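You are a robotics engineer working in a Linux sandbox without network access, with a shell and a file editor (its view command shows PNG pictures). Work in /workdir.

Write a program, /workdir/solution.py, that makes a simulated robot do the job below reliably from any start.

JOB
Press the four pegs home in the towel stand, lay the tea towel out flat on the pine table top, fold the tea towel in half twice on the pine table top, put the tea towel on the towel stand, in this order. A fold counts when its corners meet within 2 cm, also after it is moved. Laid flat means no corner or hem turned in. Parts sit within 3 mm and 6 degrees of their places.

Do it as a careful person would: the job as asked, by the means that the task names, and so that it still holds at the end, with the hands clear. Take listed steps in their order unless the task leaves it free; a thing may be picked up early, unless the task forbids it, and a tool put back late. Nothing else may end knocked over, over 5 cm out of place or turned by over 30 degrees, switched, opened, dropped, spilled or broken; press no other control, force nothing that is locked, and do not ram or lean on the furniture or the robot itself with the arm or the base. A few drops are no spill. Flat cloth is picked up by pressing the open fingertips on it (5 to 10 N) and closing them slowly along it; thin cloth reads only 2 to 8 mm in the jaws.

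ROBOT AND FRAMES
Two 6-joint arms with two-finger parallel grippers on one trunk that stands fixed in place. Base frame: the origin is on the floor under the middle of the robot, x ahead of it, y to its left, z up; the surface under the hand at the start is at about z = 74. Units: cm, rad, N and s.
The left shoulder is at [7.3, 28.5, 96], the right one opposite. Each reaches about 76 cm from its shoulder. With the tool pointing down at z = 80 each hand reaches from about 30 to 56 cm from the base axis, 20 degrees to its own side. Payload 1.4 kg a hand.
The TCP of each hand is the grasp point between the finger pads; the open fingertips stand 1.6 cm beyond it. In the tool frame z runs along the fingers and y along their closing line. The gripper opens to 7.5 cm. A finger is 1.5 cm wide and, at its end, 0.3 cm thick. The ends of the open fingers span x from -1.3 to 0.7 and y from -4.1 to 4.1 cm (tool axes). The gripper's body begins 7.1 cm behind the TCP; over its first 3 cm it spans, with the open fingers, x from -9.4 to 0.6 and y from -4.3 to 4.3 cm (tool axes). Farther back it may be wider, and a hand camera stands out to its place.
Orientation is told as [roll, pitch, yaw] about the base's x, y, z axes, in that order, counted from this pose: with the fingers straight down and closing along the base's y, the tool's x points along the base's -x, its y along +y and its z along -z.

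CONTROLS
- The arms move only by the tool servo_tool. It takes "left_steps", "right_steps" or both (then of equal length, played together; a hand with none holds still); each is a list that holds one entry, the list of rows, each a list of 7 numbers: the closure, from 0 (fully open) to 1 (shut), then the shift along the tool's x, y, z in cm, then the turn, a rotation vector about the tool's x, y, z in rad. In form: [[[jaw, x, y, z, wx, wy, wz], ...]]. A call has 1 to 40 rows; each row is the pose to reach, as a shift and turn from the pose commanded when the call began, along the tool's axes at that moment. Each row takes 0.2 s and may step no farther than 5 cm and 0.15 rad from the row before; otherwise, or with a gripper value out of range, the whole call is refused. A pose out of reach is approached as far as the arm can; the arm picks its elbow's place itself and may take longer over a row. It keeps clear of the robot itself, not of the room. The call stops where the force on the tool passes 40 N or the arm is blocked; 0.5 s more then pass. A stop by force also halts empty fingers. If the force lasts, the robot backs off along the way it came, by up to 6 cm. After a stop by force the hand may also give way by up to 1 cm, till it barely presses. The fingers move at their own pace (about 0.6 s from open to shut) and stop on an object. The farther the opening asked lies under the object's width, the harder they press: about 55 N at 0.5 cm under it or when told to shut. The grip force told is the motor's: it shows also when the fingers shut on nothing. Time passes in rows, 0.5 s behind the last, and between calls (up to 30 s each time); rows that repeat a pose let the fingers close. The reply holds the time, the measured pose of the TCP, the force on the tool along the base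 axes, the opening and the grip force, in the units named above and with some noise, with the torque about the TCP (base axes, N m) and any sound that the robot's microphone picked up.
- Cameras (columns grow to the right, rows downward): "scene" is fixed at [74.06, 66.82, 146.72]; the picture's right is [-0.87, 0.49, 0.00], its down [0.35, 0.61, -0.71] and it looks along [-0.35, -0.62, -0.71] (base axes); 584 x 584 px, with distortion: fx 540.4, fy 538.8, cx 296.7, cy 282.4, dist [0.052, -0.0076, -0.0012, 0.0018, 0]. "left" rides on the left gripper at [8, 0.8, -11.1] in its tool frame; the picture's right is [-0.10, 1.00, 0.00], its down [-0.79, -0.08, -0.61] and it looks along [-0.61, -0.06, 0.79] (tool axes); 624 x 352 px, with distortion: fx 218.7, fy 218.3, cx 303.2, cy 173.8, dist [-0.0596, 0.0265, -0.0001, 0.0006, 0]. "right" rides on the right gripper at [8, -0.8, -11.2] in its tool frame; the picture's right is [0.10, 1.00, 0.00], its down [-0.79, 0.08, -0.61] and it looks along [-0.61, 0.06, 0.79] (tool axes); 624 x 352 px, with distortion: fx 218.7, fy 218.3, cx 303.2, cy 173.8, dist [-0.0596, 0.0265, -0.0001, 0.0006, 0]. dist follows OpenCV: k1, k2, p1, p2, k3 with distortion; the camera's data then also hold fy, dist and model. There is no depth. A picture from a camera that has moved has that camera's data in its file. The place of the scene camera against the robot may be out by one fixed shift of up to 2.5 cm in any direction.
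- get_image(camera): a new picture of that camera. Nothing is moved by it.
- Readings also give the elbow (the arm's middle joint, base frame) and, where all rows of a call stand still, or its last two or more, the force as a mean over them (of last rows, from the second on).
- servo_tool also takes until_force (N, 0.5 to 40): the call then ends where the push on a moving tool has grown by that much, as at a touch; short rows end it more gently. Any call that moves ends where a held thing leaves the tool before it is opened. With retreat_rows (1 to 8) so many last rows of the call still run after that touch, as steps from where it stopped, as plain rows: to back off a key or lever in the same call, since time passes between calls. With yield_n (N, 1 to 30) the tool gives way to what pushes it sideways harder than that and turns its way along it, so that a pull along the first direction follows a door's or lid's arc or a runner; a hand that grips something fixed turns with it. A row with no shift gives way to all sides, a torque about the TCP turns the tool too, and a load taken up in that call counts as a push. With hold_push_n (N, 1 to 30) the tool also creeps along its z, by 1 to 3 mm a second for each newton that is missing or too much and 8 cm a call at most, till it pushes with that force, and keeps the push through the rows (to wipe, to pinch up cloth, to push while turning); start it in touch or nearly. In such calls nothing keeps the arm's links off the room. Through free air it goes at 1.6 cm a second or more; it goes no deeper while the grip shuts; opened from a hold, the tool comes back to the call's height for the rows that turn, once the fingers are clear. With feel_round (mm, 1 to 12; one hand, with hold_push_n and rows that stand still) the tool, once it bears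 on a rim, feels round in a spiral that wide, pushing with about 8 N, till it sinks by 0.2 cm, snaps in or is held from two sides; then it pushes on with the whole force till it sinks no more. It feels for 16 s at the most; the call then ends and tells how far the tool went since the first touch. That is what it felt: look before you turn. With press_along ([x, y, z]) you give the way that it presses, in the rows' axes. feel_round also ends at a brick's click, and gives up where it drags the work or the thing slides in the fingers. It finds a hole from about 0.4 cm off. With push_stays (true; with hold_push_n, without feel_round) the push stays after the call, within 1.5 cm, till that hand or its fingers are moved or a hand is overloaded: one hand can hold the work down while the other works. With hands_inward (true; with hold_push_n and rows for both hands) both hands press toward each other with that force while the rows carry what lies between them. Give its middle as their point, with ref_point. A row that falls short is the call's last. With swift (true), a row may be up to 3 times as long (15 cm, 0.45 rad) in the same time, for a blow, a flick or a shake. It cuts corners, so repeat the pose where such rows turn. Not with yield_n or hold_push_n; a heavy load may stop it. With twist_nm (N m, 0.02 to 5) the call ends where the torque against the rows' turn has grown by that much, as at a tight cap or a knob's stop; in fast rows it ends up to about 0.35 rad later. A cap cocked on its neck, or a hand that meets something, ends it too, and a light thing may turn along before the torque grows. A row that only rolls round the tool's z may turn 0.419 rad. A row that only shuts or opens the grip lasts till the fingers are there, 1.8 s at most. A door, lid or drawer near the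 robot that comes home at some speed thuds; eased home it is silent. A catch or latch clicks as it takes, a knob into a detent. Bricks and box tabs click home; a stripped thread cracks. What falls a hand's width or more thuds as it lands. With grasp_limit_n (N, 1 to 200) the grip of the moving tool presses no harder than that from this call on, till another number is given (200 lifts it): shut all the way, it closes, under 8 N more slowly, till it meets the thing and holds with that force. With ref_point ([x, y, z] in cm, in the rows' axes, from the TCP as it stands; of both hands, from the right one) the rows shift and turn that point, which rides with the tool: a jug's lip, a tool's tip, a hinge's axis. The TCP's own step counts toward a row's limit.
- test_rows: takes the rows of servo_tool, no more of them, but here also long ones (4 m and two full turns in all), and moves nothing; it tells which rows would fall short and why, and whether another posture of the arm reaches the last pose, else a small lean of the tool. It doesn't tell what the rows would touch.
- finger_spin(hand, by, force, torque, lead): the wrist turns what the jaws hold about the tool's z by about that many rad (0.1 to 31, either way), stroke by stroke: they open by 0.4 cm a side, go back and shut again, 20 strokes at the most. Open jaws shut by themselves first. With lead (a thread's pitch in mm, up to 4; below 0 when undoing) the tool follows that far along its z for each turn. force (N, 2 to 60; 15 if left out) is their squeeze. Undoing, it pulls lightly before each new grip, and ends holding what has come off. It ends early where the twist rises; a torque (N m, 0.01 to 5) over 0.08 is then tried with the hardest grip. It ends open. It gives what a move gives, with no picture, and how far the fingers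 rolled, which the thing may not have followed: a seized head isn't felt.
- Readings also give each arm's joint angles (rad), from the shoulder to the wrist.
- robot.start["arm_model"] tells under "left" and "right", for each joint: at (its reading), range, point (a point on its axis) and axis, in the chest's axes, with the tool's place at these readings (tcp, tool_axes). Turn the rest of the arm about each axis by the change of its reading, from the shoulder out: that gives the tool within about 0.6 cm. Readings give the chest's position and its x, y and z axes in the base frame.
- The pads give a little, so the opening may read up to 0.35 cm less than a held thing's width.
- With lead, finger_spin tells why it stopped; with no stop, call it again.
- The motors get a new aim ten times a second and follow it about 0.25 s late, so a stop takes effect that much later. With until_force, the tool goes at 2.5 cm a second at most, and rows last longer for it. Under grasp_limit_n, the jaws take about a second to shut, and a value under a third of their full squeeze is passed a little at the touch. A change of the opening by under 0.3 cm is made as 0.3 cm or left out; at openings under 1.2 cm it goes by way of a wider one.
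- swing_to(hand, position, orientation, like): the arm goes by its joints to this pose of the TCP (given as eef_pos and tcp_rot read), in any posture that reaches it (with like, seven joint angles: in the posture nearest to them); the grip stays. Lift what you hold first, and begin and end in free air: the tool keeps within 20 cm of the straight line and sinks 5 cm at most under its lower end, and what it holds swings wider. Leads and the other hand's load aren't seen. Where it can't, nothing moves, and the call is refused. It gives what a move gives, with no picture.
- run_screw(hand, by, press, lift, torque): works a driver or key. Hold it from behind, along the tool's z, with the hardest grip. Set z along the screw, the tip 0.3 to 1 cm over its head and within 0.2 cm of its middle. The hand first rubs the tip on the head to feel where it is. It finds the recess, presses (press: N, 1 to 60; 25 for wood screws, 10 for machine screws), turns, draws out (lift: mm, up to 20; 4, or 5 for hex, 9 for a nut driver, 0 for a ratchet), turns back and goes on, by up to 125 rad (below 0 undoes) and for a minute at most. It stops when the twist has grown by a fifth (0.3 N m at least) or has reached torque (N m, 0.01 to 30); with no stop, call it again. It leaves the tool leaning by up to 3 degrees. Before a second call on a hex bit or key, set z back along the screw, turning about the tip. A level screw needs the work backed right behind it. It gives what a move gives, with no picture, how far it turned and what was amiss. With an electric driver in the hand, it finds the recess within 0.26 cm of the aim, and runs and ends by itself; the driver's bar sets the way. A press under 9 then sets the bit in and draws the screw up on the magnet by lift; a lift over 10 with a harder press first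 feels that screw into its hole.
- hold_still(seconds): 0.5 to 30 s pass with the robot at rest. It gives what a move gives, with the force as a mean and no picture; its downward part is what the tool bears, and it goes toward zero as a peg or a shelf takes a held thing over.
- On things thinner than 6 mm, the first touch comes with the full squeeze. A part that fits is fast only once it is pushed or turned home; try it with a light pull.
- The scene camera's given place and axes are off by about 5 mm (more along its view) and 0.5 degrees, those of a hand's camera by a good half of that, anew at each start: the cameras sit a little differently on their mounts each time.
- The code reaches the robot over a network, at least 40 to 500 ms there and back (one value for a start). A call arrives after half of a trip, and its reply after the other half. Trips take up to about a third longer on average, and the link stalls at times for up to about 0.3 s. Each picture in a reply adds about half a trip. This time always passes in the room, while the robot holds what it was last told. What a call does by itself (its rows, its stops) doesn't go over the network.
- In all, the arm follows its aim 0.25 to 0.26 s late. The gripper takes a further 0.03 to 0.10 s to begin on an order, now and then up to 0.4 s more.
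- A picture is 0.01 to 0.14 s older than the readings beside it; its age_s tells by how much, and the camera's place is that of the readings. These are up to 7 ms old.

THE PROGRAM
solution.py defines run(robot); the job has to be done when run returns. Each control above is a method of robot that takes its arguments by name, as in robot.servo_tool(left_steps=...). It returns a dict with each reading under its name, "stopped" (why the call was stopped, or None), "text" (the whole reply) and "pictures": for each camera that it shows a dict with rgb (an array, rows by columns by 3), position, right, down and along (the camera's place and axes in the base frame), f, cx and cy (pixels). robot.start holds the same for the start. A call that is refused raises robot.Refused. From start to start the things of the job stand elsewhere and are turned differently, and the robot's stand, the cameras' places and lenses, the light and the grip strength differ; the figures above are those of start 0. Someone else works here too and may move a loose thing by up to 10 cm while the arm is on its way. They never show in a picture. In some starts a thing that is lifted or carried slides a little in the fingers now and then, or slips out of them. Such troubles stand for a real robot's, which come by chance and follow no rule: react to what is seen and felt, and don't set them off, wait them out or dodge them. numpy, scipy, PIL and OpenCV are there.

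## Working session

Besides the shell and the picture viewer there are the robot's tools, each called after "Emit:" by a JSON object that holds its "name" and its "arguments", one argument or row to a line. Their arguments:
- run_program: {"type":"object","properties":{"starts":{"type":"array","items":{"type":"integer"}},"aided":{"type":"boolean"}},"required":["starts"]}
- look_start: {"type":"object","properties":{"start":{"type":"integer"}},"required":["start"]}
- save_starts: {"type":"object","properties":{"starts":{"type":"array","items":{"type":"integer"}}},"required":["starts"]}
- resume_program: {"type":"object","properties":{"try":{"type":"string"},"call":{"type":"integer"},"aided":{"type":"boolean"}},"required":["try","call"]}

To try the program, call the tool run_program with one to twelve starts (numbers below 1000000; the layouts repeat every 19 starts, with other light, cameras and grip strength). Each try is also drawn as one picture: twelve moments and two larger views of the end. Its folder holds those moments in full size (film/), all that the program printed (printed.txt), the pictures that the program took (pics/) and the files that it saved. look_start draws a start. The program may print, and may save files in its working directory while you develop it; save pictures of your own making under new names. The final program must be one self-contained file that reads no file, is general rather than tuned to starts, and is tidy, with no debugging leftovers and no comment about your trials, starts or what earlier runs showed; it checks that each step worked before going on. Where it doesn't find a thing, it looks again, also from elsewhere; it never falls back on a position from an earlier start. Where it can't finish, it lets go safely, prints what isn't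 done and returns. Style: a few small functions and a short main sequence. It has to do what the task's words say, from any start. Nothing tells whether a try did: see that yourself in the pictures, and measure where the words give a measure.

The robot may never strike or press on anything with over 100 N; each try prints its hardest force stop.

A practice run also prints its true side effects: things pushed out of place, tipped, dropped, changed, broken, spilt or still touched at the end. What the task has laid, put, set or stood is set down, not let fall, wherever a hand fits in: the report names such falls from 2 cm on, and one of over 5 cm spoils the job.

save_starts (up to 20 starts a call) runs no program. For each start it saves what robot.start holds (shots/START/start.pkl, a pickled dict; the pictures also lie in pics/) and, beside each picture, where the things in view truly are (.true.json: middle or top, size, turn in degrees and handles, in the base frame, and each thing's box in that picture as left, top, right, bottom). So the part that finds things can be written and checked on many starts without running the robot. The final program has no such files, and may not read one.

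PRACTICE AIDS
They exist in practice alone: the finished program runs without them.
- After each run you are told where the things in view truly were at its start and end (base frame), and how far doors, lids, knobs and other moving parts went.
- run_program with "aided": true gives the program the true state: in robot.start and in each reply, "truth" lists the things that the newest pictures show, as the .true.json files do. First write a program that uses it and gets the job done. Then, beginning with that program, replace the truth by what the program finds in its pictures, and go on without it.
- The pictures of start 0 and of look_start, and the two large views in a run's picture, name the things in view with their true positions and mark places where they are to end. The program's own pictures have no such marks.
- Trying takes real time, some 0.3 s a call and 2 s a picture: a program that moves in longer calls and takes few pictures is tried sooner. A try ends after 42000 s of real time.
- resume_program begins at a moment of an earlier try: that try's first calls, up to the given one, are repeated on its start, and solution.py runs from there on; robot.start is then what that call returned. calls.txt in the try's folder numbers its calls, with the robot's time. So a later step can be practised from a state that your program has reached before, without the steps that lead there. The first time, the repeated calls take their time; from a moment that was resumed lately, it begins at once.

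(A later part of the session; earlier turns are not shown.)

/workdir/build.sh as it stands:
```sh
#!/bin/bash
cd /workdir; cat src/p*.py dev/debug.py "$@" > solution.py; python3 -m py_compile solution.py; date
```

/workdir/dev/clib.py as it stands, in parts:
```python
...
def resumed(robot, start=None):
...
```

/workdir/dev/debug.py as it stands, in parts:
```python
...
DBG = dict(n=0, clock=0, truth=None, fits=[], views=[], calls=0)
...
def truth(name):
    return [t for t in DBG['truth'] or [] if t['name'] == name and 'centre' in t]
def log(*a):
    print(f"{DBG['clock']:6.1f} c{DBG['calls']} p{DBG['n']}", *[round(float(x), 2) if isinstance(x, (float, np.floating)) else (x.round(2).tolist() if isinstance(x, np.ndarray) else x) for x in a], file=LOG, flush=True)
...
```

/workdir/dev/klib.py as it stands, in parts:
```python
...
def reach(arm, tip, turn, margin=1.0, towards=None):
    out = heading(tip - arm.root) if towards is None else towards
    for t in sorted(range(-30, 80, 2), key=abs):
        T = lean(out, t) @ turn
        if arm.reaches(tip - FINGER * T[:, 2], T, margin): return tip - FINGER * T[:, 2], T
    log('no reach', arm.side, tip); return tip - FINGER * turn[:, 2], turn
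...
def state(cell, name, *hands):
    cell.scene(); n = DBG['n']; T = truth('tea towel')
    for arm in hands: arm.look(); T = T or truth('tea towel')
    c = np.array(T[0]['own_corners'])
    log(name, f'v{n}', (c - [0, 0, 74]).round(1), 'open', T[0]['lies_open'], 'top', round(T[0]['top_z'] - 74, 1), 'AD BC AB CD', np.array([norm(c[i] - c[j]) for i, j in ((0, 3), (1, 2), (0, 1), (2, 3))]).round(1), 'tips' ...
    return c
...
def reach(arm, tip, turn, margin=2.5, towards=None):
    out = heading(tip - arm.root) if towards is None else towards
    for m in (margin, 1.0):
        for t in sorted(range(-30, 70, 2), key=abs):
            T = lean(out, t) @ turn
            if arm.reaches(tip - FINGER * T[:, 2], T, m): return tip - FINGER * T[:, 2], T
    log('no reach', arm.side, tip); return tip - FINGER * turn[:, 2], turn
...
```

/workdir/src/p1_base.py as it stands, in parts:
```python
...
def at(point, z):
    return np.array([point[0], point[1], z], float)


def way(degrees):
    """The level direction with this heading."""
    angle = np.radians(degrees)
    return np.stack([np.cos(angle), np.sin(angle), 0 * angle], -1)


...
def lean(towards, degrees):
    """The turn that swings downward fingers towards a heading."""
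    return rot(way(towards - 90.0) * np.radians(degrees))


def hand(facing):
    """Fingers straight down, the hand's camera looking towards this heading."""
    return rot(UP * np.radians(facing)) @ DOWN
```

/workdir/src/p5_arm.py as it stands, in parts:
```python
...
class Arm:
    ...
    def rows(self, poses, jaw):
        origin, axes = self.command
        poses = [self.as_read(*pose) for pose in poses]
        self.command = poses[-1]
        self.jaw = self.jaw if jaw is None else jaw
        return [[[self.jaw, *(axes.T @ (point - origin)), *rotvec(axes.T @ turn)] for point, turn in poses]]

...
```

```bash
cd /workdir && cat dev/debug.py dev/clib.py dev/klib.py dev/k7.py dev/k5.py; cat dev/rep.sh dev/an2.py dev/stack.py dev/top.py dev/sh.py dev/dv.py
```

```text
# ---- dev wrapper
import pickle, time, traceback
np.set_printoptions(precision=2, suppress=True, linewidth=200)
DBG = dict(n=0, clock=0, truth=None, fits=[], views=[], calls=0)
LOG = open('log.txt', 'w')
def truth(name):
    return [t for t in DBG['truth'] or [] if t['name'] == name and 'centre' in t]
def log(*a):
    print(f"{DBG['clock']:6.1f} c{DBG['calls']} p{DBG['n']}", *[round(float(x), 2) if isinstance(x, (float, np.floating)) else (x.round(2).tolist() if isinstance(x, np.ndarray) else x) for x in a], file=LOG, flush=True)
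def note(view, outline, merit, x):
    DBG['fits'].append((DBG['n'], view.project(outline), float(merit), np.array(x)))
class Spy:
    def __init__(s, robot): s.r = robot; s.start = robot.start; s.Refused = robot.Refused; DBG['truth'] = robot.start.get('truth')
    def __getattr__(s, name):
        def f(**kw):
            r = getattr(s.r, name)(**kw); DBG['clock'] = r.get('clock', DBG['clock']); DBG['calls'] += 1
            if name == 'get_image': DBG['truth'] = r.get('truth')
            if r.get('heard') or r.get('stopped'): log('  !!', name, r.get('heard'), r.get('stopped'))
            for k in r:
                if 'out of reach' in k: log('  !!', k, r[k])
            return r
        return f
def _spy_view(f):
    def g(self, *a, **k):
        v = f(self, *a, **k); DBG['n'] += 1
        d = dict(v.__dict__); d['rgb'] = v.rgb.astype(np.uint8); d['truth'] = DBG['truth']; d['clock'] = DBG['clock']
        if isinstance(self, Arm): d['pose'] = self.pose(); d['width'] = self.width(); d['q'] = self.state[self.side + '_joint angles']; d['read'] = self.reading()
        pickle.dump(d, open(f"v{DBG['n']:03d}_{getattr(self, 'side', 'scene')}.pkl", 'wb'))
        return v
    return g
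Arm.look = _spy_view(Arm.look); Cell.scene = _spy_view(Cell.scene)
_run = run
def run(robot):
    t = time.time()
    try:
        (experiment if 'experiment' in globals() else _run)(Spy(robot))
    except Exception:
        log(traceback.format_exc()); print(traceback.format_exc().splitlines()[-1][:150])
    pickle.dump(DBG['fits'], open('fits.pk', 'wb')); print('real s', int(time.time() - t))
def pegs_near(arm):
    P = truth('pine peg')
    if not P: return ''
    p, R = arm.pose(); t = min(P, key=lambda t: norm(t['centre'] - p)); c = np.array(t['centre']); S = truth('towel stand'); d = ''
    if S:
        H = square([*S[0]['centre'][:2], S[0]['yaw']], HOLE_HALF, BOARD); d = H[norm(H - c).argmin()] - c; d = d[:2].round(2).tolist() if norm(d[:2]) < 3 else ''
    return f"[true {t['centre']} tilt {t['tilt']} inhand {(R.T @ (c - p)).round(1).tolist()} tohole {d}]"


# ---- cloth experiments
CAL = {0: ([47.95, 27.23, -3.31], [[0.04, -0.32, 0.12], [-1.0, -2.45, 2.97], [0.42, -0.54, -2.44]], [0.77, 0.48, -0.97]),
       10: ([51.86, 29.41, 15.08], [[0.03, 0.24, -0.2], [0.26, 3.63, 0.51], [1.71, 1.23, -2.2]], [-0.34, 0.19, -0.4]),
       11: ([51.69, 37.25, -10.38], [[0.09, -0.06, -0.09], [-1.71, -2.7, -1.34], [-0.53, 5.72, -1.86]], [1.24, -1.28, -0.17]),
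       12: ([51.42, 35.05, 18.93], [[-0.22, -0.02, 0.34], [0.33, -3.1, 0.7], [0.34, 2.33, -1.18]], [-0.01, -0.02, -0.34]),
       2: ([50.01, 41.83, 8.02], [[0.16, -0.0, -0.01], [-2.04, -1.5, 0.56], [2.08, -1.09, -5.65]], [0.74, -0.22, -0.2]),
       8: ([50.16, 30.68, 17.93], [[0.08, 0.16, 0.46], [-1.02, 2.84, 1.76], [1.26, -1.53, -2.0]], [-0.6, 0.74, -0.46]),
       9: ([50.64, 35.45, -5.15], [[-0.12, 0.17, -0.27], [0.53, 2.58, -1.02], [0.99, 2.95, -0.11]], [-0.13, -0.29, -0.1])}
def resumed(robot, start=None):
    robot.start = dict(robot.start, **{'chest position': [0, 0, 96.0], 'arm_model': {h: {'point': [[6.0, y, -4.09]]} for h, y in (('left', 30.), ('right', -30.))}})
    cell = Cell(robot); pic = robot.get_image(camera='scene')['pictures']['scene']; eye = np.array(pic['position'])
    if start is None:
        c = truth('towel stand')[0]['centre']; start = min(CAL, key=lambda s: norm(np.array(CAL[s][0][:2]) - c[:2]))
    stand, tw, shift = CAL[start]; tw = np.radians(tw)
    cell.stand, cell.scene_error = np.array(stand), (motion(eye, tw[0]), np.array(shift)); cell.left.twist, cell.right.twist = tw[1:]
    for arm in (cell.left, cell.right):
        arm.jaw = float(arm.width() < 0.8) or 1 - arm.width() / 7.5
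        arm.command = arm.reading()
    return cell
def corners():
    return np.array(truth('tea towel')[0]['own_corners'])
def report(cell, name, *hands):
    cell.scene(); T = truth('tea towel'); n = DBG['n']
    for arm in hands: arm.look()
    if not T: T = truth('tea towel')
    tips = [(a.pose()[0] + FINGER * a.pose()[1][:, 2]).round(1).tolist() + [a.width()] for a in (cell.left, cell.right)]
    log(name, f'v{n}', *([np.array(T[0]['own_corners']), 'open', T[0]['lies_open'], 'top', T[0]['top_z'], {k: v for k, v in T[0].items() if k not in ('name', 'centre', 'corners', 'top_z', 'own_corners', 'lies_open', 'box')} or ''] if T else []), 'tips', tips)
def cpose(arm, tip, along, side, forward=0):
    facing = along - 90
    turn = lean(along, forward) @ lean(facing, side) @ hand(facing)
    return tip - FINGER * turn[:, 2], turn
def creach(arm, tip, along, side=15, forward=0, margin=1.0):
    for f in range(int(forward), 95, 2):
        p = cpose(arm, tip, along, side, f)
        if arm.reaches(*p, margin): return p
    log('no reach', arm.side, tip); return cpose(arm, tip, along, side, forward)
def ppose(arm, tip, facing, least=5, bias=0):
    for t in range(least, 48, 2):
        turn = lean(facing + 90, bias) @ lean(facing, t) @ hand(facing); p = tip - FINGER * turn[:, 2], turn
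        if arm.reaches(p[0] + 3 * UP, turn, 1.0): return p
    log('no pinch reach', arm.side, tip, facing); return p
def pinch(poses, jaw=0.55, force=7, looks=False, lift=3):
    move({a: [(p + 3 * UP, R)] for a, (p, R) in poses.items()}, jaw)
    move({a: [(p + 0.5 * UP, R), a.pressing(p - 0.3 * UP, R, force)] for a, (p, R) in poses.items()}, step=1.5)
    for a in poses:
        if looks: a.look()
    log('pressed', *[(a.pose()[0] - poses[a][0]).round(1) for a in poses], 'roll', *[np.degrees(a.pose()[1][2, 1]).round(1) for a in poses])
    steps = {a.side + '_steps': [[[j, 0, 0, 0, 0, 0, 0] for j in ((2 * jaw + 1) / 3, (jaw + 2) / 3, 1, 1)]] for a in poses}
    r = next(iter(poses)).robot.servo_tool(**steps)
    for a in poses: a.state, a.jaw = r, 1.0
    w = [a.width() for a in poses]
    for _ in range(3):
        try: move({a: [(p + lift * UP, R)] for a, (p, R) in poses.items()}, step=2); break
        except Trouble: pass
    log('pinched', w, [a.width() for a in poses])


# ---- fold experiments
def tipof(a): p, T = a.pose(); return p + FINGER * T[:, 2]
def sure(stations, *a, **k):
    for _ in range(3):
        try: return move(stations, *a, **k)
        except Trouble as e:
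            if 'left the tool' not in str(e): raise
def reach(arm, tip, turn, margin=1.0, towards=None):
    out = heading(tip - arm.root) if towards is None else towards
    for t in sorted(range(-30, 80, 2), key=abs):
        T = lean(out, t) @ turn
        if arm.reaches(tip - FINGER * T[:, 2], T, margin): return tip - FINGER * T[:, 2], T
    log('no reach', arm.side, tip); return tip - FINGER * turn[:, 2], turn
def pinch_pose(arm, edge, inward, facing, inset=2.8, gap=1.0, bias=3):
    """edge: point on the hem; inward: closing heading"""
    tip = at(edge, 74) + (inset - gap) / 2 * way(inward); arm.opening = inset + gap
    for t in sorted(range(-20, 46, 2), key=abs):
        T = lean(inward, bias) @ lean(facing, t) @ hand(facing); p = tip - FINGER * T[:, 2] - 0.3 * T[:, 0] * 0
        if arm.reaches(p + 3 * UP, T, 1.0) and arm.reaches(p, T, 1.0): log('pinch pose', arm.side, tip, 'tilt', t); return p, T
    log('no pinch reach', arm.side, tip, facing); return p, T
def do_pinch(poses, force=8, looks=False, lift=3):
    arms = list(poses); robot = arms[0].robot
    for a in arms: a.jaw = 1 - a.opening / 7.5
    move({a: [(p + 5 * UP, T), (p + 2.5 * UP, T)] for a, (p, T) in poses.items()})
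    move({a: [(p + 0.5 * UP, T), a.pressing(p - 0.3 * UP, T, force)] for a, (p, T) in poses.items()}, step=1.5)
    if looks:
        for a in arms: a.look()
    land = [(a.pose()[0] - poses[a][0]).round(1) for a in arms]
    r = robot.servo_tool(**{a.side + '_steps': [[[j, 0, 0, 0, 0, 0, 0] for j in [*np.linspace(a.jaw, 1, 5)[1:], 1]]] for a in arms})
    for a in arms: a.state, a.jaw = r, 1.0
    w = [a.width() for a in arms]
    sure({a: [(p + lift * UP, T)] for a, (p, T) in poses.items()}, step=2)
    log('pinched', w, [a.width() for a in arms], 'land', *land)
def state(cell, name, *hands):
    cell.scene(); n = DBG['n']; T = truth('tea towel')
    for arm in hands: arm.look(); T = T or truth('tea towel')
    c = np.array(T[0]['own_corners'])
    log(name, f'v{n}', (c - [0, 0, 74]).round(1), 'open', T[0]['lies_open'], 'top', round(T[0]['top_z'] - 74, 1), 'AD BC AB CD', np.array([norm(c[i] - c[j]) for i, j in ((0, 3), (1, 2), (0, 1), (2, 3))]).round(1), 'tips', *[(tipof(a) - [0, 0, 74]).round(1) for a in (cell.left, cell.right)], [cell.left.width(), cell.right.width()])
    return c
def towel_frame(c):
    u = unit(at(c[2] + c[3] - c[0] - c[1], 0)); return u, np.cross(UP, u), heading(u)
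import json
OUT = open('data.jsonl', 'w')
def rec(**k):
    print(json.dumps({a: (np.round(b, 2).tolist() if isinstance(b, (np.ndarray, float)) else b) for a, b in k.items()} | dict(n=DBG['n'])), file=OUT, flush=True)
def go(*ps, **k): sure({a: [p[a] for p in ps] for a in ps[0]}, **k)
def grab(cell, specs, tries=3):
    """specs: arm -> function(attempt) giving a pinch pose"""
    todo = list(specs)
    for attempt in range(tries):
        do_pinch({a: specs[a](attempt) for a in todo}); todo = [a for a in specs if a.width() < 0.06]
        if not todo: return attempt
        cell.scene()
    raise Trouble('no grip')
def let_go(arms, jaw=0.6, up=8):
    move({a: [a.goal()] for a in arms}, jaw)
    move({a: [(a.goal()[0] + up * UP, a.goal()[1])] for a in arms}, step=2)
def rel(c, tips, th): return (np.array(c) - tips) @ np.array([way(th), way(th + 90), UP]).T
def reach(arm, tip, turn, margin=2.5, towards=None):
    out = heading(tip - arm.root) if towards is None else towards
    for m in (margin, 1.0):
        for t in sorted(range(-30, 70, 2), key=abs):
            T = lean(out, t) @ turn
            if arm.reaches(tip - FINGER * T[:, 2], T, m): return tip - FINGER * T[:, 2], T
    log('no reach', arm.side, tip); return tip - FINGER * turn[:, 2], turn
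def pinch_pose(arm, edge, inward, facing, inset=2.8, gap=0.8, bias=3, least=0):
    tip = at(edge, 74) + (inset - gap) / 2 * way(inward); arm.opening = inset + gap
    for m in (2.0, 1.0):
        for t in sorted(range(-20, 40, 2), key=lambda t: abs(t - least)):
            T = lean(inward, bias) @ lean(facing, t) @ hand(facing); p = tip - FINGER * T[:, 2]
            if arm.reaches(p + 3 * UP, T, m) and arm.reaches(p, T, m): log('pinch pose', arm.side, tip, 'tilt', t, m); return p, T
    log('no pinch reach', arm.side, tip, facing); return p, T
def lay_flat(cell, fl=45, rl=15):
    L, R = cell.left, cell.right
    move({L: [ppose(L, np.array([40, -8, 88.]), -70)], R: [ppose(R, np.array([46, -38, 90.]), -45)]}, 0.5)
    c = state(cell, 'gathered'); u, v, t0 = towel_frame(c); ri = 2.7
    n = grab(cell, {L: lambda k: pinch_pose(L, corners()[0] - (1.6 + 0.3 * k) * v, t0 + 10, t0 - 80, 2.6, 1.0), R: lambda k: pinch_pose(R, corners()[1], 45, -45, ri + 0.3 * k)})
    c = state(cell, 'gripped'); rec(kind='grip', n_try=n, w=[L.width(), R.width()], rel=rel(c[:2], [tipof(L), tipof(R)], 0))
    th = 12; o = np.array([46.0, -21, 74]); u, v = way(th), way(th + 90); half = 15.6
    def both(d, h, f=None):
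        f = min(np.interp(d, [-10, 28], [58, 88]), np.interp(h, [20, 33, 41], [55, 80, 90])) if f is None else f
        return {L: creach(L, o + d * u + half * v + h * UP, th, 12 + 23 * min(h / 20, 1), f), R: creach(R, o + d * u - half * v + h * UP, th, 0, f)}
    go(both(3, 20, 20), both(0, 44), both(-8, 44), step=2.5, rest=8)
    rows = [both(*p) for p in [(4, 44), (17, 43), (28, 41), (28, 41), (28, 33), (26, 24), (23, 22)]]
    play({a: [r[a] for r in rows] for a in (L, R)}, swift=True)
    cell.scene(); far = (corners()[[3, 2]] - o) @ u
    def down(d, h, k):
        return {L: creach(L, o + d * u + half * v + h * UP, th, 12, fl), R: reach(R, o + d * u - half * v + h * UP, lean(th + 45, rl + (35 - rl) * k) @ hand(th - 45))}
    go(both(14, 19, 45), down(7, 12, 0.7), down(2.5, 6, 0.2), down(0, 1.5, 0), step=3); tips = np.array([tipof(L), tipof(R)])
    let_go([L, R]); c = state(cell, 'flat', L, R); T = truth('tea towel')[0]
    rec(kind='flat', fl=fl, rl=rl, far=far, open=T['lies_open'], top=T['top_z'] - 74, length=norm(c[[3, 2]] - c[:2]), wide=norm(c[0] - c[1]), cz=c[:2, 2] - 74, rel=rel(c[:2], tips, th))
def fold_one(cell, fl=15, f=2.8):
    L, R = cell.left, cell.right
    cell.scene(); c = corners(); u, v, th = towel_frame(c); li = ri = 2.6
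    n = grab(cell, {L: lambda k: pinch_pose(L, corners()[0], th - 45, th - 135, li + 0.3 * k), R: lambda k: pinch_pose(R, corners()[1], th + 45, th - 45, ri + 0.3 * k)})
    c = state(cell, 'gripped'); rec(kind='grip2', n_try=n, w=[L.width(), R.width()], rel=rel(c[:2], [tipof(L), tipof(R)], th))
    half = 17 - 0.707 * li + 0.2
    def pair(o, t, d, h, f=0, k=0):
        o = at(o, 74)
        return {L: reach(L, o + d * way(t) + half * way(t + 90) + h * UP, lean(t, f) @ lean(t - 45, fl * k) @ hand(t - 90 - 45 * k)), R: reach(R, o + d * way(t) - half * way(t + 90) + h * UP, lean(t, f) @ lean(t + 45, fl * k) @ hand(t - 90 + 45 * k))}
    o0, N, t1 = (c[0] + c[1]) / 2, np.array([45.5, -20.]), 28
    go(pair(o0, th, 4, 20, 20), pair(N, t1, 0, 42, 55), step=2.5, rest=5)
    go(pair(N, t1, -2, 40, 55), pair(N, t1, 2, 37, 55), pair(N, t1, 8, 33, 55), pair(N, t1, 16, 25, 50), pair(N, t1, 23, 18, 45), pair(N, t1, 18, 14, 35), pair(N, t1, 13, 9, 20, 0.3), step=2)
    c = state(cell, 'back'); t2 = heading(c[3] - c[2]) - 90; M = (c[2] + c[3]) / 2; e = 0.707 * f
    go(pair(M, t2, e + 5, 4.5, 10, 0.8), pair(M, t2, e + 2, 2, 0, 1), pair(M, t2, e, 1.6, 0, 1), step=1.5); tips = np.array([tipof(L), tipof(R)])
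    let_go([L, R]); c = state(cell, 'folded', L, R)
    rec(kind='fold', fl=fl, rel=rel(c[:2], tips, t2), miss=rel(c[:2], c[[3, 2]], t2))
def fold_two(cell, t2=-3, Q=(45, -16), fl=15, f=3.4, lf=-35):
    L, R = cell.left, cell.right
    cell.scene(); c = corners(); v = unit(at(c[3] - c[2], 0)); th = heading(v) - 90; u = way(th); ri = 3.4
    end = c[3] + 19.6 * u
    move({L: [(at(L.goal()[0], 88), L.goal()[1]), reach(L, at(end, 88), hand(lf))], R: [(at(R.goal()[0], 90), R.goal()[1]), reach(R, np.array([40, -24, 90.]), hand(th + 45))]})
    def pairpoint():
        c = corners(); w = way(th - 45); p = (c[0] + c[3]) / 2; return p + w * (min(c[0] @ w, c[3] @ w) - p @ w), abs((c[0] - c[3]) @ w)
    n = grab(cell, {L: lambda k: pinch_pose(L, end - 1.3 * v, lf - 90, lf, 3.0, 1.2), R: lambda k: pinch_pose(R, pairpoint()[0], th - 45, th + 45, 2.8 + pairpoint()[1] + 0.3 * k, least=10)})
    c = state(cell, 'gripped', L, R); rec(kind='grip3', n_try=n, w=[L.width(), R.width()], rel=rel(c[[0, 3]], tipof(R), th - 90))
    span = (tipof(L) - tipof(R)) @ u + 0.5; t0 = th - 90; e = 0.707 * f
    def pair(o, t, d, h, f=0, k=0):
        o = at(o, 74) + e * way(t + 90)
        return {L: reach(L, o + d * way(t) + span * way(t + 90) + h * UP, lean(t, f) @ hand(lf + 0.5 * (t - t0))), R: reach(R, o + d * way(t) + h * UP, lean(t, f) @ lean(t + 45, fl * k) @ hand(t + 135 - 25 * (1 - k)))}
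    go(pair(c[3], t0, 8, 18, 15, 0.5), pair(c[3], t0, 10, 30, 30), pair(Q, t2, 0, 36, 45), step=2.5, rest=5)
    state(cell, 'hang')
    go(pair(Q, t2, -2, 34, 45), pair(Q, t2, 2, 31, 45), pair(Q, t2, 8, 27, 45), pair(Q, t2, 14, 21, 45), pair(Q, t2, 20, 15, 40), step=2)
    state(cell, 'half')
    go(pair(Q, t2, 16, 12, 30), pair(Q, t2, 12, 8.5, 20, 0.3), step=2)
    c = state(cell, 'back', L, R); M = (c[1] + c[2]) / 2
    go(pair(M, t2, e + 5, 5, 10, 0.8), pair(M, t2, e + 2, 2.5, 0, 1), pair(M, t2, e, 2.0, 0, 1), step=1.5); tip = tipof(R)
    let_go([L, R]); c = state(cell, 'folded2', L, R)
    rec(kind='fold2', rel=rel(c[[0, 3]], tip, t2), miss=rel(c, c.mean(0), t2), worst=norm(c[:, None] - c).max())
    cell.park(R)
def transport(cell, t2=-3, inset=4.5):
    L = cell.left; cell.scene(); c = corners(); w = way(t2 + 45); p = c.mean(0); p = p + w * ((c @ w).min() - p @ w)
    L.move((at(L.goal()[0], 88), L.goal()[1]), reach(L, at(p, 86), hand(t2 - 45)))
    n = grab(cell, {L: lambda k: pinch_pose(L, p, t2 + 45, t2 - 45, inset + 0.3 * k)})
    c = state(cell, 'gripped', L); rec(kind='grip4', n_try=n, w=L.width(), rel=rel(c, tipof(L), t2 + 45))
    S = truth('towel stand')[0]; yaw = (S['yaw'] + 45) % 90 - 45; S = at(S['centre'], BOARD); dl = yaw + 25
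    def one(o, t, d, h, f): return {L: reach(L, o + d * way(t) + h * UP, lean(t, f) @ hand(t - 90))}
    go(one(at(p, 74), t2 + 48, 9, 14, 20), one(at(p, 74), t2 + 48, 12, 32, 40), step=2.5)
    state(cell, 'hang')
    go(one(S, dl, 12, 30, 45), one(S, dl, 14, 25, 45), step=2.5, rest=4)
    state(cell, 'over')
    go(one(S, dl, 11, 21, 45), one(S, dl, 5, 17, 35), one(S, dl, -3, 9, 25), one(S, dl, -8.5, 2, 15), step=2)
    let_go([L], 0.65); cell.park(L); c = state(cell, 'stand')
    rec(kind='stand', miss=rel(c, c.mean(0), dl), worst=norm(c[:, None] - c).max(), centre=np.array(truth('tea towel')[0]['centre']) - S)
def carry_two(cell, o, th, t2=-3, Q=(45, -16), fl=15, f=3.4, lf=-35):
    L, R = cell.left, cell.right; u = way(th)
    span = (tipof(L) - tipof(R)) @ u + 0.5; t0 = th - 90; e = 0.707 * f; log('span', span)
    def pair(o, t, d, h, f=0, k=0):
        o = at(o, 74) + e * way(t + 90)
        return {L: reach(L, o + d * way(t) + span * way(t + 90) + h * UP, lean(t, f) @ lean(t - 90, 18) @ hand(lf + 0.5 * (t - t0))), R: reach(R, o + d * way(t) + h * UP, lean(t, f) @ lean(t + 90, 5) @ lean(t + 45, fl * k) @ hand(t + 108 + 20 * k))}
    go(pair(o, t0, 8, 18, 15, 0.5), pair(o, t0, 10, 30, 30), pair(Q, t2, 0, 36, 45), step=2.5, rest=5)
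    state(cell, 'hang')
    go(pair(Q, t2, -2, 34, 45), pair(Q, t2, 2, 31, 45), pair(Q, t2, 8, 27, 45), pair(Q, t2, 14, 21, 45), pair(Q, t2, 20, 15, 40), step=2)
    state(cell, 'half')
    go(pair(Q, t2, 16, 12, 30), pair(Q, t2, 12, 8.5, 20, 0.3), step=2)
    c = state(cell, 'back', L, R); M = (c[1] + c[2]) / 2
    go(pair(M, t2, e + 5, 5, 10, 0.8), pair(M, t2, e + 2, 2.5, 0, 1), pair(M, t2, e, 2.0, 0, 1), step=1.5); tip = tipof(R)
    let_go([L, R]); c = state(cell, 'folded2', L, R)
    rec(kind='fold2', rel=rel(c[[0, 3]], tip, t2), miss=rel(c, c.mean(0), t2), worst=norm(c[:, None] - c).max())
    cell.park(R)
def slide(cell, arm, p, vec, force, name, facing=None):
    c0 = corners(); f = heading(at(p, 74) - arm.root) if facing is None else facing
    P, T = reach(arm, at(p, 74), hand(f))
    arm.move((at(arm.goal()[0], max(arm.goal()[0][2], 82)), arm.goal()[1]), (P + 6 * UP, T), (P + 3 * UP, T), jaw=1.0)
    arm.move((P + 0.6 * UP, T), arm.pressing(P - 0.2 * UP, T, force), step=1.2); a = tipof(arm)
    if norm(vec) > 0: arm.move(arm.pressing(P + vec - 0.2 * UP, T, force), step=0.5, rest=2)
    b = tipof(arm); arm.move((P + vec + 5 * UP, T), step=2)
    arm.look(); cell.scene(); c = corners()
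    log(name, f"v{DBG['n']}", 'finger', (b - a).round(1), 'z', round(a[2] - 74, 1), 'moves', (c - c0).round(1), 'top', truth('tea towel')[0]['top_z'] - 74, 'AD', norm(c[0] - c[3]), 'BC', norm(c[1] - c[2]))
def experiment(robot):
    cell = resumed(robot, 0); L, R = cell.left, cell.right
    c = state(cell, 'start'); v = unit(at(c[3] - c[2], 0)); th = heading(v) - 90; u = way(th); z = np.zeros(3)
    slide(cell, R, c[1] + 4 * way(th + 45), -2 * way(th + 45), 5, 'out5')
    slide(cell, R, corners()[1] + 4 * way(th + 45), 2 * way(th + 45), 2, 'in2')
    slide(cell, R, corners()[1] + 4 * way(th + 45), -2 * way(th + 45), 0.5, 'out0')
    c = corners(); slide(cell, R, c[2] - 2 * u + 2.5 * v, 3 * u, 4, 'fence', th + 90)
    cell.park(R)
    c = corners(); slide(cell, L, c[0] + 3 * way(th - 45), at(c[3] - c[0], 0), 2, 'left')
    c = corners(); slide(cell, L, c[3] - 2 * u - 2.5 * v, 3 * u, 4, 'fenceL', th - 90)
    cell.park(L); c = corners()
    for s in (31, 24, 17, 10):
        slide(cell, R, c[2] + s * v + 18.8 * u, z, 6, f'dab{s}')
    cell.park(R); state(cell, 'end')
def test(robot, stations):
    keep = {a: a.command for a in stations[0]}
    steps = {a.side + '_steps': a.rows([s[a] for s in stations], None) for a in stations[0]}
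    for a in keep: a.command = keep[a]
    try: return robot.test_rows(**steps)['text']
    except Exception as e: return 'EXC ' + str(e)
def experiment(robot):
    cell = resumed(robot, 0); L, R = cell.left, cell.right
    cell.scene(); c = corners(); th = 32; t0 = th - 90; lf = -35; t2 = -3; Q = (45, -16); span = 16.5; e = 2.4; first = True
    for rs, ls, lk, ra in itertools.product((0, 15, 30), (0, 15), (0.0, 0.5), (110, 135)):
        def pair(o, t, d, h, f=0, k=0):
            o = at(o, 74) + e * way(t + 90)
            return {L: reach(L, o + d * way(t) + span * way(t + 90) + h * UP, lean(t, f) @ lean(t - 90, ls) @ hand(lf + lk * (t - t0))), R: reach(R, o + d * way(t) + h * UP, lean(t, f) @ lean(t + 90, rs) @ hand(t + ra + (135 - ra) * k))}
        o = (34.5, -7.9)
        S = [pair(o, t0, 8, 18, 15, 0.5), pair(o, t0, 10, 30, 30), pair(Q, t2, 0, 36, 45), pair(Q, t2, 8, 27, 45), pair(Q, t2, 20, 15, 40), pair(Q, t2, 12, 8.5, 20, 0.3), pair(Q, t2, 7, 5, 10, 0.8), pair(Q, t2, 2, 2, 0, 1)]
        text = test(robot, S)
        if first: log(text); first = False
        import re
        log(rs, ls, lk, ra, re.findall(r'(left|right)[^\n]*?rows? ([\d, to]+)', text), set(re.findall(r'short by ([\d.]+)', text)), 'other' * ('other arm' in text), len(text))
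python3 dev/an2.py $1 ${2:-grip,flat,grip2,fold,grip3,fold2,grip4,stand}; grep -hE "!!|no reach|no pinch|Trouble:|Error" runs/$1_*/log.txt | cut -c1-200;  grep -hoE "c[0-9]+ p[0-9]+ [a-z0-9]+ v[0-9]+" $(ls -d runs/$1_* | head -1)/log.txt | sed 's/ p[0-9]*//' | tr '\n' ';'
import json,glob,sys,numpy as np
kinds=sys.argv[2].split(',')
for kind in kinds:
  for f in sorted(glob.glob(f'/workdir/runs/{sys.argv[1]}_*/data.jsonl')):
    R=[json.loads(l) for l in open(f)]; out=[]
    for r in R:
        if r['kind']==kind: out.append(' '.join(f"{k}={str(np.round(v,2 if k in('w','open') else 1).tolist()).replace(' ','') if not isinstance(v,str) else v}" for k,v in r.items() if k!='kind'))
    if out: print(kind,f.split('/')[-2][9:],' | '.join(out))
import cv2,numpy as np,sys,subprocess,shlex
ims=[]
for a in sys.argv[1:]:
    a=shlex.split(a); s='sh'
    if a[0] in ('top','near'): s=a.pop(0)
    if subprocess.run(['python3',f'/workdir/dev/{s}.py']+a,stderr=subprocess.DEVNULL).returncode==0: ims.append(cv2.imread('/workdir/view/a.png'))
ims=ims or [np.zeros((20,20,3),np.uint8)]
W=max(i.shape[1] for i in ims); cv2.imwrite('/workdir/view/a.png',np.vstack([np.pad(i,((0,0),(0,W-i.shape[1]),(0,0))) for i in ims]))
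# top.py RUN n,n [size] [x0,x1,y0,y1] : top-down maps with true corners
exec(open('/workdir/dev/dv.py').read())
r=sys.argv[1]; ns=[]
for p in sys.argv[2].split(','): a=list(map(int,p.split('-'))); ns+=range(a[0],a[-1]+1)
size=int(sys.argv[3]) if len(sys.argv)>3 else 250
box=list(map(float,sys.argv[4].split(','))) if len(sys.argv)>4 else [32,92,-46,14]
T=[]
for n in [n for n in ns if glob.glob(f"{rundir(r)}/v{n:03d}_*")]:
    v=saved(r,n); k=size/(box[3]-box[2]); xs=box[1]-np.arange(int((box[1]-box[0])*k))/k; ys=box[3]-np.arange(size)/k
    g=np.stack(np.meshgrid(xs,ys,indexing='ij'),-1); z=box[4] if len(box)>4 else 74.15; g=np.dstack([g,np.full(g.shape[:2],z)])
    uv=v.project(g).astype(np.float32); o=cv2.remap(v.rgb.astype(np.uint8),uv[...,0],uv[...,1],cv2.INTER_CUBIC)
    for t in v.truth or []:
        if t['name']=='tea towel':
            for c in t['own_corners']: cv2.circle(o,(int((box[3]-c[1])*k*16),int((box[1]-c[0])*k*16)),24,(0,255,0) if c[2]<78 else (0,90,255),-1,cv2.LINE_AA,4)
    cv2.putText(o,v.name[:5],(3,13),0,0.45,(0,90,255),1); T.append(o)
show(T,min(len(T),1400//size))
# sh.py RUN n,n,a-b [size] [fit|hand|full|table] [cols]
exec(open('/workdir/dev/dv.py').read())
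r=sys.argv[1]; ns=[]
for p in sys.argv[2].split(','): a=list(map(int,p.split('-'))); ns+=range(a[0],a[-1]+1)
size=int(sys.argv[3]) if len(sys.argv)>3 else 200; mode=sys.argv[4] if len(sys.argv)>4 else 'fit'
try: F=pickle.load(open(rundir(r)+'/fits.pk','rb'))
except Exception: F=[]
T=[]
for n in [n for n in ns if glob.glob(f"{rundir(r)}/v{n:03d}_*")]:
    v=saved(r,n); f=[x for x in F if x[0]==n]; lab=v.name[:5]+' '+' '.join('%.2f'%x[2] for x in f[-2:]); uv=[x[1] for x in f[-4:]]
    if mode in ('hand','table','tip','full') and v.truth: uv=uv+[v.project(np.array(t['own_corners'])) for t in v.truth if t['name']=='tea towel']
    if mode=='tip' and 'scene' not in v.name:
        p,Rr=v.pose; uv=uv+[v.project(p+np.array([[x,y*v.width/2,1.6] for x in (-1.3,0.7) for y in (-1,1)])@Rr.T)]
    if 'scene' in v.name:
        P=v.project(np.array([[x,y,z] for x in (32,82) for y in ((-44,8) if mode!='full' else (-44,55)) for z in (74,84)],float)); P=np.clip(P,0,584); box=(*((P.min(0)+P.max(0))/2),(P.max(0)-P.min(0)).max()/2)
    else: box=(303,176,312) if mode=='full' else (303,150,150) if mode=='table' else (310,120,45) if mode=='tip' else (310,130,80)
    T.append(tile2(v,uv[-1:] if mode=='fit' else uv,lab,size,None if mode=='fit' and f else box))
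show(T,int(sys.argv[5]) if len(sys.argv)>5 else min(len(T),1200//size))
import sys,glob,pickle,time
for f in sorted(glob.glob('/workdir/src/p*.py')): exec(compile(open(f).read(),f,'exec'))
np.set_printoptions(precision=2,suppress=True,linewidth=200)
def tile(view,outs,label='',size=200,pad=25):
    uv=np.concatenate([view.project(o) for o in outs]); c=(uv.min(0)+uv.max(0))/2; r=max((uv.max(0)-uv.min(0)).max()/2+pad,20); k=size/(2*r)
    M=np.array([[k,0,size/2-k*c[0]],[0,k,size/2-k*c[1]]]); im=cv2.warpAffine(view.rgb.astype(np.uint8),M,(size,size),flags=cv2.INTER_CUBIC)
    for p in uv: cv2.circle(im,tuple(np.round((M@np.r_[p,1])*16).astype(int).tolist()),12,(0,255,0),-1,cv2.LINE_AA,4)
    cv2.putText(im,label,(3,13),0,0.42,(0,90,255),1,cv2.LINE_AA); return im
def show(T,n=6,name='a'):
    T=list(T)
    while len(T)%n: T.append(T[0]*0)
    cv2.imwrite(f'/workdir/view/{name}.png',np.vstack([np.hstack(T[i:i+n]) for i in range(0,len(T),n)])[...,::-1])
import json
def shot(s):
    d=pickle.load(open(f'/workdir/shots/{s}/start.pkl','rb')); t=json.load(open(f'/workdir/shots/{s}/pics/000_scene.true.json'))['things']; return d,t
LAST={}
def note(v,o,m,x): LAST.update(v=v,o=o,m=m,x=x)
def rundir(r): return sorted(glob.glob('/workdir/runs/'+r+'*'))[-1] if '_' not in r else '/workdir/runs/'+r
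def saved(r,n):
    f=glob.glob(f'{rundir(r)}/v{n:03d}_*.pkl')[0]; v=View.__new__(View); v.__dict__.update(pickle.load(open(f,'rb'))); v.rgb=v.rgb.astype(np.float32); v.name=f.split('/')[-1][1:-4]; return v
def tile2(v,uvs,label,size,box=None,pad=20):
    uv=np.concatenate(uvs) if uvs else np.zeros((0,2))
    if box is None: c=(uv.min(0)+uv.max(0))/2; r=max((uv.max(0)-uv.min(0)).max()/2+pad,20)
    else: c=np.array(box[:2]); r=box[2]
    k=size/(2*r); M=np.array([[k,0,size/2-k*c[0]],[0,k,size/2-k*c[1]]]); im=cv2.warpAffine(v.rgb.astype(np.uint8),M,(size,size),flags=cv2.INTER_CUBIC)
    for p in uv: cv2.circle(im,tuple(np.round((M@np.r_[p,1])*16).astype(int).tolist()),10,(0,255,0),-1,cv2.LINE_AA,4)
    cv2.putText(im,label,(3,13),0,0.42,(0,90,255),1,cv2.LINE_AA); return im
```

View /workdir/start0/pics/000_scene.png

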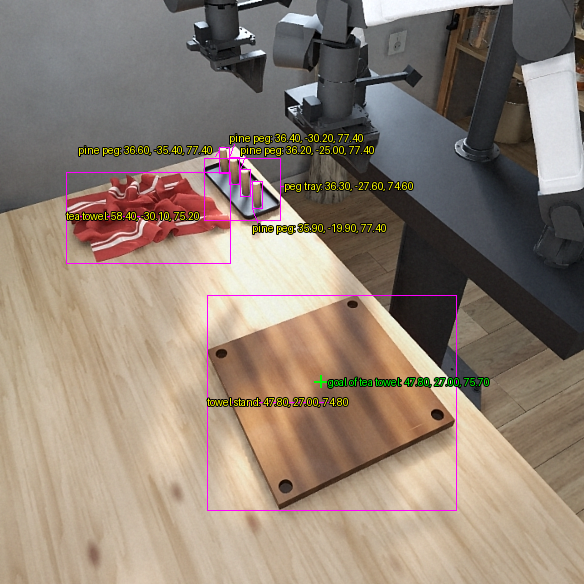

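```bash
cd /workdir && cat shots/0/pics/000_scene.true.json | head -c 2500; echo; ls runs | tail -20; cat runs/032_start0/log.txt | cut -c1-260 | head -40; cat dev/t18.py
```

```text
{"time_s": 0.0, "things": [{"name": "towel stand", "centre": [47.8, 27.0, 74.8], "size": [28.0, 28.0, 1.7], "yaw": -93.0, "tilt": 0, "foot_top_z": [74.0, 75.7], "box": [207, 295, 456, 510]}, {"name": "pine peg", "centre": [35.9, -19.9, 77.4], "size": [1.8, 1.8, 6.0], "yaw": -88.0, "tilt": 0, "foot_top_z": [74.4, 80.4], "box": [252, 181, 262, 208]}, {"name": "pine peg", "centre": [36.2, -25.0, 77.4], "size": [1.8, 1.8, 6.0], "yaw": -88.0, "tilt": 0, "foot_top_z": [74.4, 80.4], "box": [240, 169, 250, 196]}, {"name": "pine peg", "centre": [36.4, -30.2, 77.4], "size": [1.8, 1.8, 6.0], "yaw": -88.0, "tilt": 0, "foot_top_z": [74.4, 80.4], "box": [229, 157, 239, 184]}, {"name": "pine peg", "centre": [36.6, -35.4, 77.4], "size": [1.8, 1.8, 6.0], "yaw": -88.0, "tilt": 0, "foot_top_z": [74.4, 80.4], "box": [219, 147, 229, 173]}, {"name": "tea towel", "centre": [58.4, -30.1, 75.2], "corners": [[71.2, -42.8, 74.1], [70.9, -19.5, 74.1], [44.1, -16.2, 74.1], [46.0, -40.5, 74.1]], "top_z": 78.5, "own_corners": [[44.1, -16.2, 74.1], [46.0, -40.5, 74.1], [71.2, -42.8, 74.1], [70.9, -19.5, 74.1]], "lies_open": 0.48, "box": [66, 172, 230, 263]}, {"name": "pine table top", "top": [69.5, 40.0, 74.0], "size": [168.0, 79.0], "yaw": -90.0}, {"name": "towel stand", "top": [47.8, 27.0, 75.7], "size": [27.0, 27.0], "yaw": -93.0}, {"name": "peg tray", "centre": [36.3, -27.6, 74.6], "size": [22.0, 9.0, 1.2], "yaw": -88.0, "tilt": 0, "foot_top_z": [74.0, 75.2], "box": [204, 158, 280, 220]}]}
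026_start0
027_start0
028_start1
028_start15
028_start3
028_start5
028_start6
028_start7
029_start0
030_start0
031_start1
031_start15
031_start3
031_start5
031_start6
031_start7
032_start0
033_start0
034_start0
035_start0
 250.4 c3 p1 gathered v1 [[44.1, -16.2, 0.1], [46.0, -40.5, 0.1], [71.2, -42.8, 0.1], [70.9, -19.5, 0.1]] open 0.48 top 4.5 AD BC AB CD [27.0, 25.3, 24.4, 23.3] tips [40.3, -8.0, 14.3] [45.9, -37.7, 16.0] [3.74, 3.74]
 250.4 c3 p1 pinch pose left [44.73, -17.74, 74.0] tilt 38 2.0
 250.4 c3 p1 pinch pose right [46.67, -39.83, 74.0] tilt 0 2.0
 264.2 c7 p1 pinched [0.21, 0.18] [0.22, 0.18] land [0.2, -0.0, 0.8] [-0.4, -0.0, -0.1]
 264.2 c8 p2 gripped v2 [[44.1, -16.0, 2.0], [46.5, -39.6, 3.8], [71.2, -42.8, 0.1], [70.9, -19.5, 0.1]] open 0.49 top 4.5 AD BC AB CD [27.1, 25.2, 23.8, 23.3] tips [44.4, -17.6, 2.0] [46.4, -39.5, 2.4] [0.22, 0.18]
 281.3 c17 p6 flat v4 [[40.5, -6.0, 1.0], [46.6, -38.1, 0.1], [85.8, -32.0, 0.1], [79.1, 1.4, 0.1]] open 1.0 top 1.3 AD BC AB CD [39.3, 39.7, 32.7, 34.1] tips [42.9, -5.6, 9.1] [49.0, -35.8, 8.9] [3.01, 2.97]
 281.3 c18 p7 pinch pose left [41.24, -6.52, 74.0] tilt 0 2.0
 281.3 c18 p7 pinch pose right [47.12, -37.36, 74.0] tilt 0 2.0
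 291.6 c22 p7 pinched [0.18, 0.2] [0.17, 0.2] land [-0.1, -0.0, 0.4] [-0.3, -0.0, -0.0]
 291.6 c23 p8 gripped v8 [[41.5, -6.7, 3.3], [47.5, -37.5, 3.9], [84.2, -32.7, 0.1], [78.0, 0.7, 0.1]] open 1.0 top 3.9 AD BC AB CD [37.4, 37.2, 31.4, 34.0] tips [41.8, -7.0, 2.7] [46.6, -36.7, 2.5] [0.17, 0.2]
 303.9 c26 p9 back v9 [[49.7, 0.0, 10.3], [63.9, -28.3, 10.5], [53.2, -35.1, 0.1], [35.7, -6.9, 0.1]] open 0.6 top 10.5 AD BC AB CD [18.6, 16.4, 31.7, 33.2] tips [50.3, -0.3, 9.7] [64.0, -27.0, 9.1] [0.15, 0.18]
 310.9 c32 p12 folded v10 [[36.4, -6.3, 0.5], [53.6, -35.0, 0.7], [53.4, -35.1, 0.1], [34.5, -7.9, 0.1]] open 0.52 top 1.7 AD BC AB CD [2.5, 0.6, 33.5, 33.1] tips [38.4, -6.7, 9.1] [54.0, -32.6, 9.1] [2.95, 2.98]
 316.1 c34 p13 pinch pose left [50.82, 1.48, 74.0] tilt 18 2.0
 316.1 c34 p13 pinch pose right [36.43, -7.28, 74.0] tilt 10 2.0
 329.6 c38 p13 pinched [0.0, 0.36] [0.0, 0.36] land [-0.1, 0.3, 0.3] [-0.3, -0.1, 0.2]
 329.6 c39 p14 pinch pose left [50.82, 1.48, 74.0] tilt 18 2.0
 337.2 c43 p14 pinched [0.0] [0.0] land [0.1, 0.4, 0.4]
 337.2 c44 p15 pinch pose left [50.82, 1.48, 74.0] tilt 18 2.0
 349.4 c48 p15 pinched [0.2] [0.18] land [-0.2, 0.0, 0.4]
 349.4 c51 p18 gripped v16 [[36.5, -6.8, 4.4], [52.3, -32.8, 0.6], [52.5, -33.2, 0.1], [36.3, -8.0, 2.4]] open 0.49 top 4.4 AD BC AB CD [2.3, 0.7, 30.7, 30.0] tips [50.7, 1.4, 2.8] [36.1, -7.6, 2.6] [0.18, 0.36]
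 352.5 c52 p18   !! right hand out of reach, approached as far as the arm can row 7 (row 7: the arm would meet the other arm; short by 0.3 cm and 0.0 rad)
 352.5 c52 p18 Traceback (most recent call last):
  File "solution.py", line 708, in run
    (experiment if 'experiment' in globals() else _run)(Spy(robot))
    ~~~~~~~~~~~~~~~~~~~~~~~~~~~~~~~~~~~~~~~~~~~~~~~~~~~^^^^^^^^^^^^
  File "solution.py", line 924, in experiment
    lay_flat(cell); fold_one(cell); fold_two(cell); transport(cell)
                                    ~~~~~~~~^^^^^^
  File "solution.py", line 898, in fold_two
    go(pair(c[3], t0, 8, 18, 15, 0.5), pair(c[3], t0, 10, 30, 30), pair(Q, t2, 0, 36, 45), step=2.5, rest=5)
    ~~^^^^^^^^^^^^^^^^^^^^^^^^^^^^^^^^^^^^^^^^^^^^^^^^^^^^^^^^^^^^^^^^^^^^^^^^^^^^^^^^^^^^^^^^^^^^^^^^^^^^^^
  File "solution.py", line 823, in go
    def go(*ps, **k): sure({a: [p[a] for p in ps] for a in ps[0]}, **k)
                      ~~~~^^^^^^^^^^^^^^^^^^^^^^^^^^^^^^^^^^^^^^^^^^^^^
  File "solution.py", line 782, in sure
    try: return move(stations, *a, **k)
                ~~~~^^^^^^^^^^^^^^^^^^^
  File "solution.py", line 431, in move
    play({arm: path[1:] + path[-1:] * rest for arm, path in paths.items()}, jaw)
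    ~~~~^^^^^^^^^^^^^^^^^^^^^^^^^^^^^^^^^^^^^^^^^^^^^^^^^^^^^^^^^^^^^^^^^^^^^^^^
exec(open('/workdir/dev/dv.py').read()); exec(open('/workdir/dev/clib.py').read())
class Rb: start=pickle.load(open('/workdir/shots/0/start.pkl','rb'))
L,R=Arm(Rb,'left'),Arm(Rb,'right')
if __name__=='__main__':
  for th in (5,10,15):
    o=np.array([46.,-21,74]); u,v=way(th),way(th+90)
    for arm,s,sides in ((L,1,(20,35)),(R,-1,(0,15))):
        for side in sides:
            out=[]
            for h in (44,40,30,20,10):
                best=max(((d,-f) for d in range(0,40) for f in range(0,96,6) if arm.reaches(*cpose(arm,o+d*u+s*15.7*v+h*UP,th,side,f),1.0)),default=None); out.append((h,best))
            lo=[min((d for d in range(-30,5) if arm.reaches(*cpose(arm,o+d*u+s*15.7*v+43*UP,th,side,f),1.0)),default=None) for f in (40,50,60,70)]
            print(th,arm.side,side,out,lo)
```

```bash
cd /workdir && cat > dev/k8.py <<'EOF'
def test(robot, stations):
    keep = {a: a.command for a in stations[0]}
    steps = {a.side + '_steps': a.rows([s[a] for s in stations], None) for a in stations[0]}
    for a in keep: a.command = keep[a]
    try: return robot.test_rows(**steps)['text']
    except Exception as e: return 'EXC ' + str(e)
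def outline():
    return np.array(truth('tea towel')[0]['corners'])
def experiment(robot):
    import re
    cell = resumed(robot, 0); L, R = cell.left, cell.right
    c = state(cell, 'start'); log(outline()); t0 = -56; span = 16.5
    for a0, a1, ls, rs in itertools.product((45, 70, -85, -70), (0, 1), (15, 30), (0, 15)):
        def pair(G, t, h, k, f=0):
            G = at(G, 74 + h); al = a0 + a1 * k * (25 if a0 > 0 else -15)
            return {L: reach(L, G + span * way(t + 90), lean(t, f) @ lean(t - 90, ls) @ hand(t + al), towards=t), R: reach(R, G, lean(t, f) @ lean(t + 90, rs) @ hand(t + 135 - 90 * k))}
        S = [pair((36.3, -7.5), t0, 10, 0), pair((36.3, -7.5), t0, 0, 0), pair((42, -6), -50, 20, 0.3), pair((48, -3), -35, 24, 0.5), pair((40, -10), -22, 19, 0.5), pair((48, -13), -22, 10, 0.8, 15), pair((54, -15), -22, 2, 1, 15)]
        text = test(robot, S)
        log(a0, a1, ls, rs, re.findall(r'(left|right)[^\n]*?rows? ([\d, to]+)', text), set(re.findall(r'short by ([\d.]+)', text)), 'other' * ('other arm' in text), len(text))
        if len(text) > 200 and not DBG.get('once'): log(text); DBG['once'] = 1
EOF
./build.sh dev/clib.py dev/klib.py dev/k8.py
```

```text
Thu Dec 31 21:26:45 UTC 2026
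```

Emit:
{"name": "resume_program", "arguments": {
  "try": "032_start0",
  "call": 212,
  "aided": true
}}

```text
start 0: the program ran to its end; ended at 322 s after 34 calls; force stops 0; side effects: none; picture: runs/036_start0/film.png
truly, at the start (base frame, cm): towel stand middle [47.8, 27.0, 74.8], turned -93.0 degrees; pine peg middle [35.9, -19.9, 77.4], turned -88.0 degrees; pine peg middle [36.2, -25.0, 77.4], turned -88.0 degrees; pine peg middle [36.4, -30.2, 77.4], turned -88.0 degrees; pine peg middle [36.6, -35.4, 77.4], turned -88.0 degrees; tea towel middle [58.4, -30.1, 75.2], its own corners [[44.1, -16.2, 74.1], [46.0, -40.5, 74.1], [71.2, -42.8, 74.1], [70.9, -19.5, 74.1]], 48% lying open; pine table top top [69.5, 40.0, 74.0], turned -90.0 degrees; towel stand top [47.8, 27.0, 75.7], turned -93.0 degrees; peg tray middle [36.3, -27.6, 74.6], turned -88.0 degrees
truly, at the end (base frame, cm): towel stand middle [47.9, 27.0, 74.8], turned -94.0 degrees; pine peg middle [59.3, 14.1, 77.5], turned -38.0 degrees; pine peg middle [34.9, 15.6, 77.5], turned -42.0 degrees; pine peg middle [60.8, 38.5, 77.5], turned 0.0 degrees; pine peg middle [36.4, 40.0, 77.5], turned 28.0 degrees; tea towel middle [52.0, -16.9, 74.3], its own corners [[36.4, -6.3, 74.5], [53.6, -35.0, 74.7], [53.4, -35.1, 74.1], [34.5, -7.9, 74.1]], 52% lying open; pine table top top [69.5, 40.0, 74.0], turned -90.0 degrees; towel stand top [47.9, 27.0, 75.7], turned -94.0 degrees; peg tray middle [36.3, -27.7, 74.6], turned -88.0 degrees
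real s 12
```

```bash
cd /workdir && cut -c12-330 runs/036_start0/log.txt; python3 dev/stack.py "top 036 1 420 30,80,-44,16"
```

```text
1 start v1 [[36.4, -6.3, 0.5], [53.6, -35.0, 0.7], [53.4, -35.1, 0.1], [34.5, -7.9, 0.1]] open 0.52 top 1.7 AD BC AB CD [2.5, 0.6, 33.5, 33.1] tips [38.4, -6.8, 9.1] [54.1, -32.8, 9.2] [2.95, 2.98]
1 [[52.1, -36.1, 74.2], [69.5, -26.6, 74.3], [52.2, 2.1, 74.2], [34.5, -7.9, 74.1]]
1 45 0 15 0 [] set()  21
1 45 0 15 15 [] set()  21
1 45 0 30 0 [] set()  21
1 45 0 30 15 [] set()  21
1 45 1 15 0 [] set()  21
1 45 1 15 15 [] set()  21
1 45 1 30 0 [] set()  21
p1 45 1 30 15 [] set()  21
p1 70 0 15 0 [] set()  21
p1 70 0 15 15 [] set()  21
p1 70 0 30 0 [] set()  21
p1 70 0 30 15 [] set()  21
p1 70 1 15 0 [] set()  21
p1 70 1 15 15 [] set()  21
p1 70 1 30 0 [] set()  21
p1 70 1 30 15 [] set()  21
p1 -85 0 15 0 [('right', '1, 2 ')] {'7.4'} other 239
p1 right hand would fall short: row 1, 2 (row 1: the arm would meet the other arm; short by 7.4 cm and 0.384 rad; no clear posture reaches the last pose from here; it does with the tool turned by [0.244, 0.087, 0.052] rad about the base axes)
p1 -85 0 15 15 [] set()  21
p1 no reach left [49.98, 1.73, 84.0]
p1 no reach left [49.98, 1.73, 74.0]
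p1 -85 0 30 0 [('left', '1, 2, 3 '), ('right', '1, 2, 3 ')] {'4.7', '5.2'} other 414
p1 no reach left [49.98, 1.73, 84.0]
p1 no reach left [49.98, 1.73, 74.0]
p1 -85 0 30 15 [('left', '1, 2, 3 '), ('right', '2 ')] {'4.7', '4.6'} other 327
p1 -85 1 15 0 [('right', '1, 2 ')] {'7.4'} other 239
p1 -85 1 15 15 [] set()  21
p1 no reach left [49.98, 1.73, 84.0]
p1 no reach left [49.98, 1.73, 74.0]
p1 no reach left [54.64, 4.61, 94.0]
p1 -85 1 30 0 [('left', '1, 2, 3, 4 '), ('right', '1, 2, 3, 4 ')] {'4.7', '5.2'} other 420
p1 no reach left [49.98, 1.73, 84.0]
p1 no reach left [49.98, 1.73, 74.0]
p1 no reach left [54.64, 4.61, 94.0]
p1 -85 1 30 15 [('left', '1, 2, 3, 4 '), ('right', '2, 3, 4 ')] {'4.7', '4.6'} other 336
p1 -70 0 15 0 [('right', '1, 2 ')] {'7.3'} other 239
p1 -70 0 15 15 [] set()  21
p1 -70 0 30 0 [] set()  21
p1 -70 0 30 15 [] set()  21
p1 -70 1 15 0 [('right', '1, 2 ')] {'7.3'} other 239
p1 -70 1 15 15 [] set()  21
p1 -70 1 30 0 [] set()  21
p1 -70 1 30 15 [] set()  21
```

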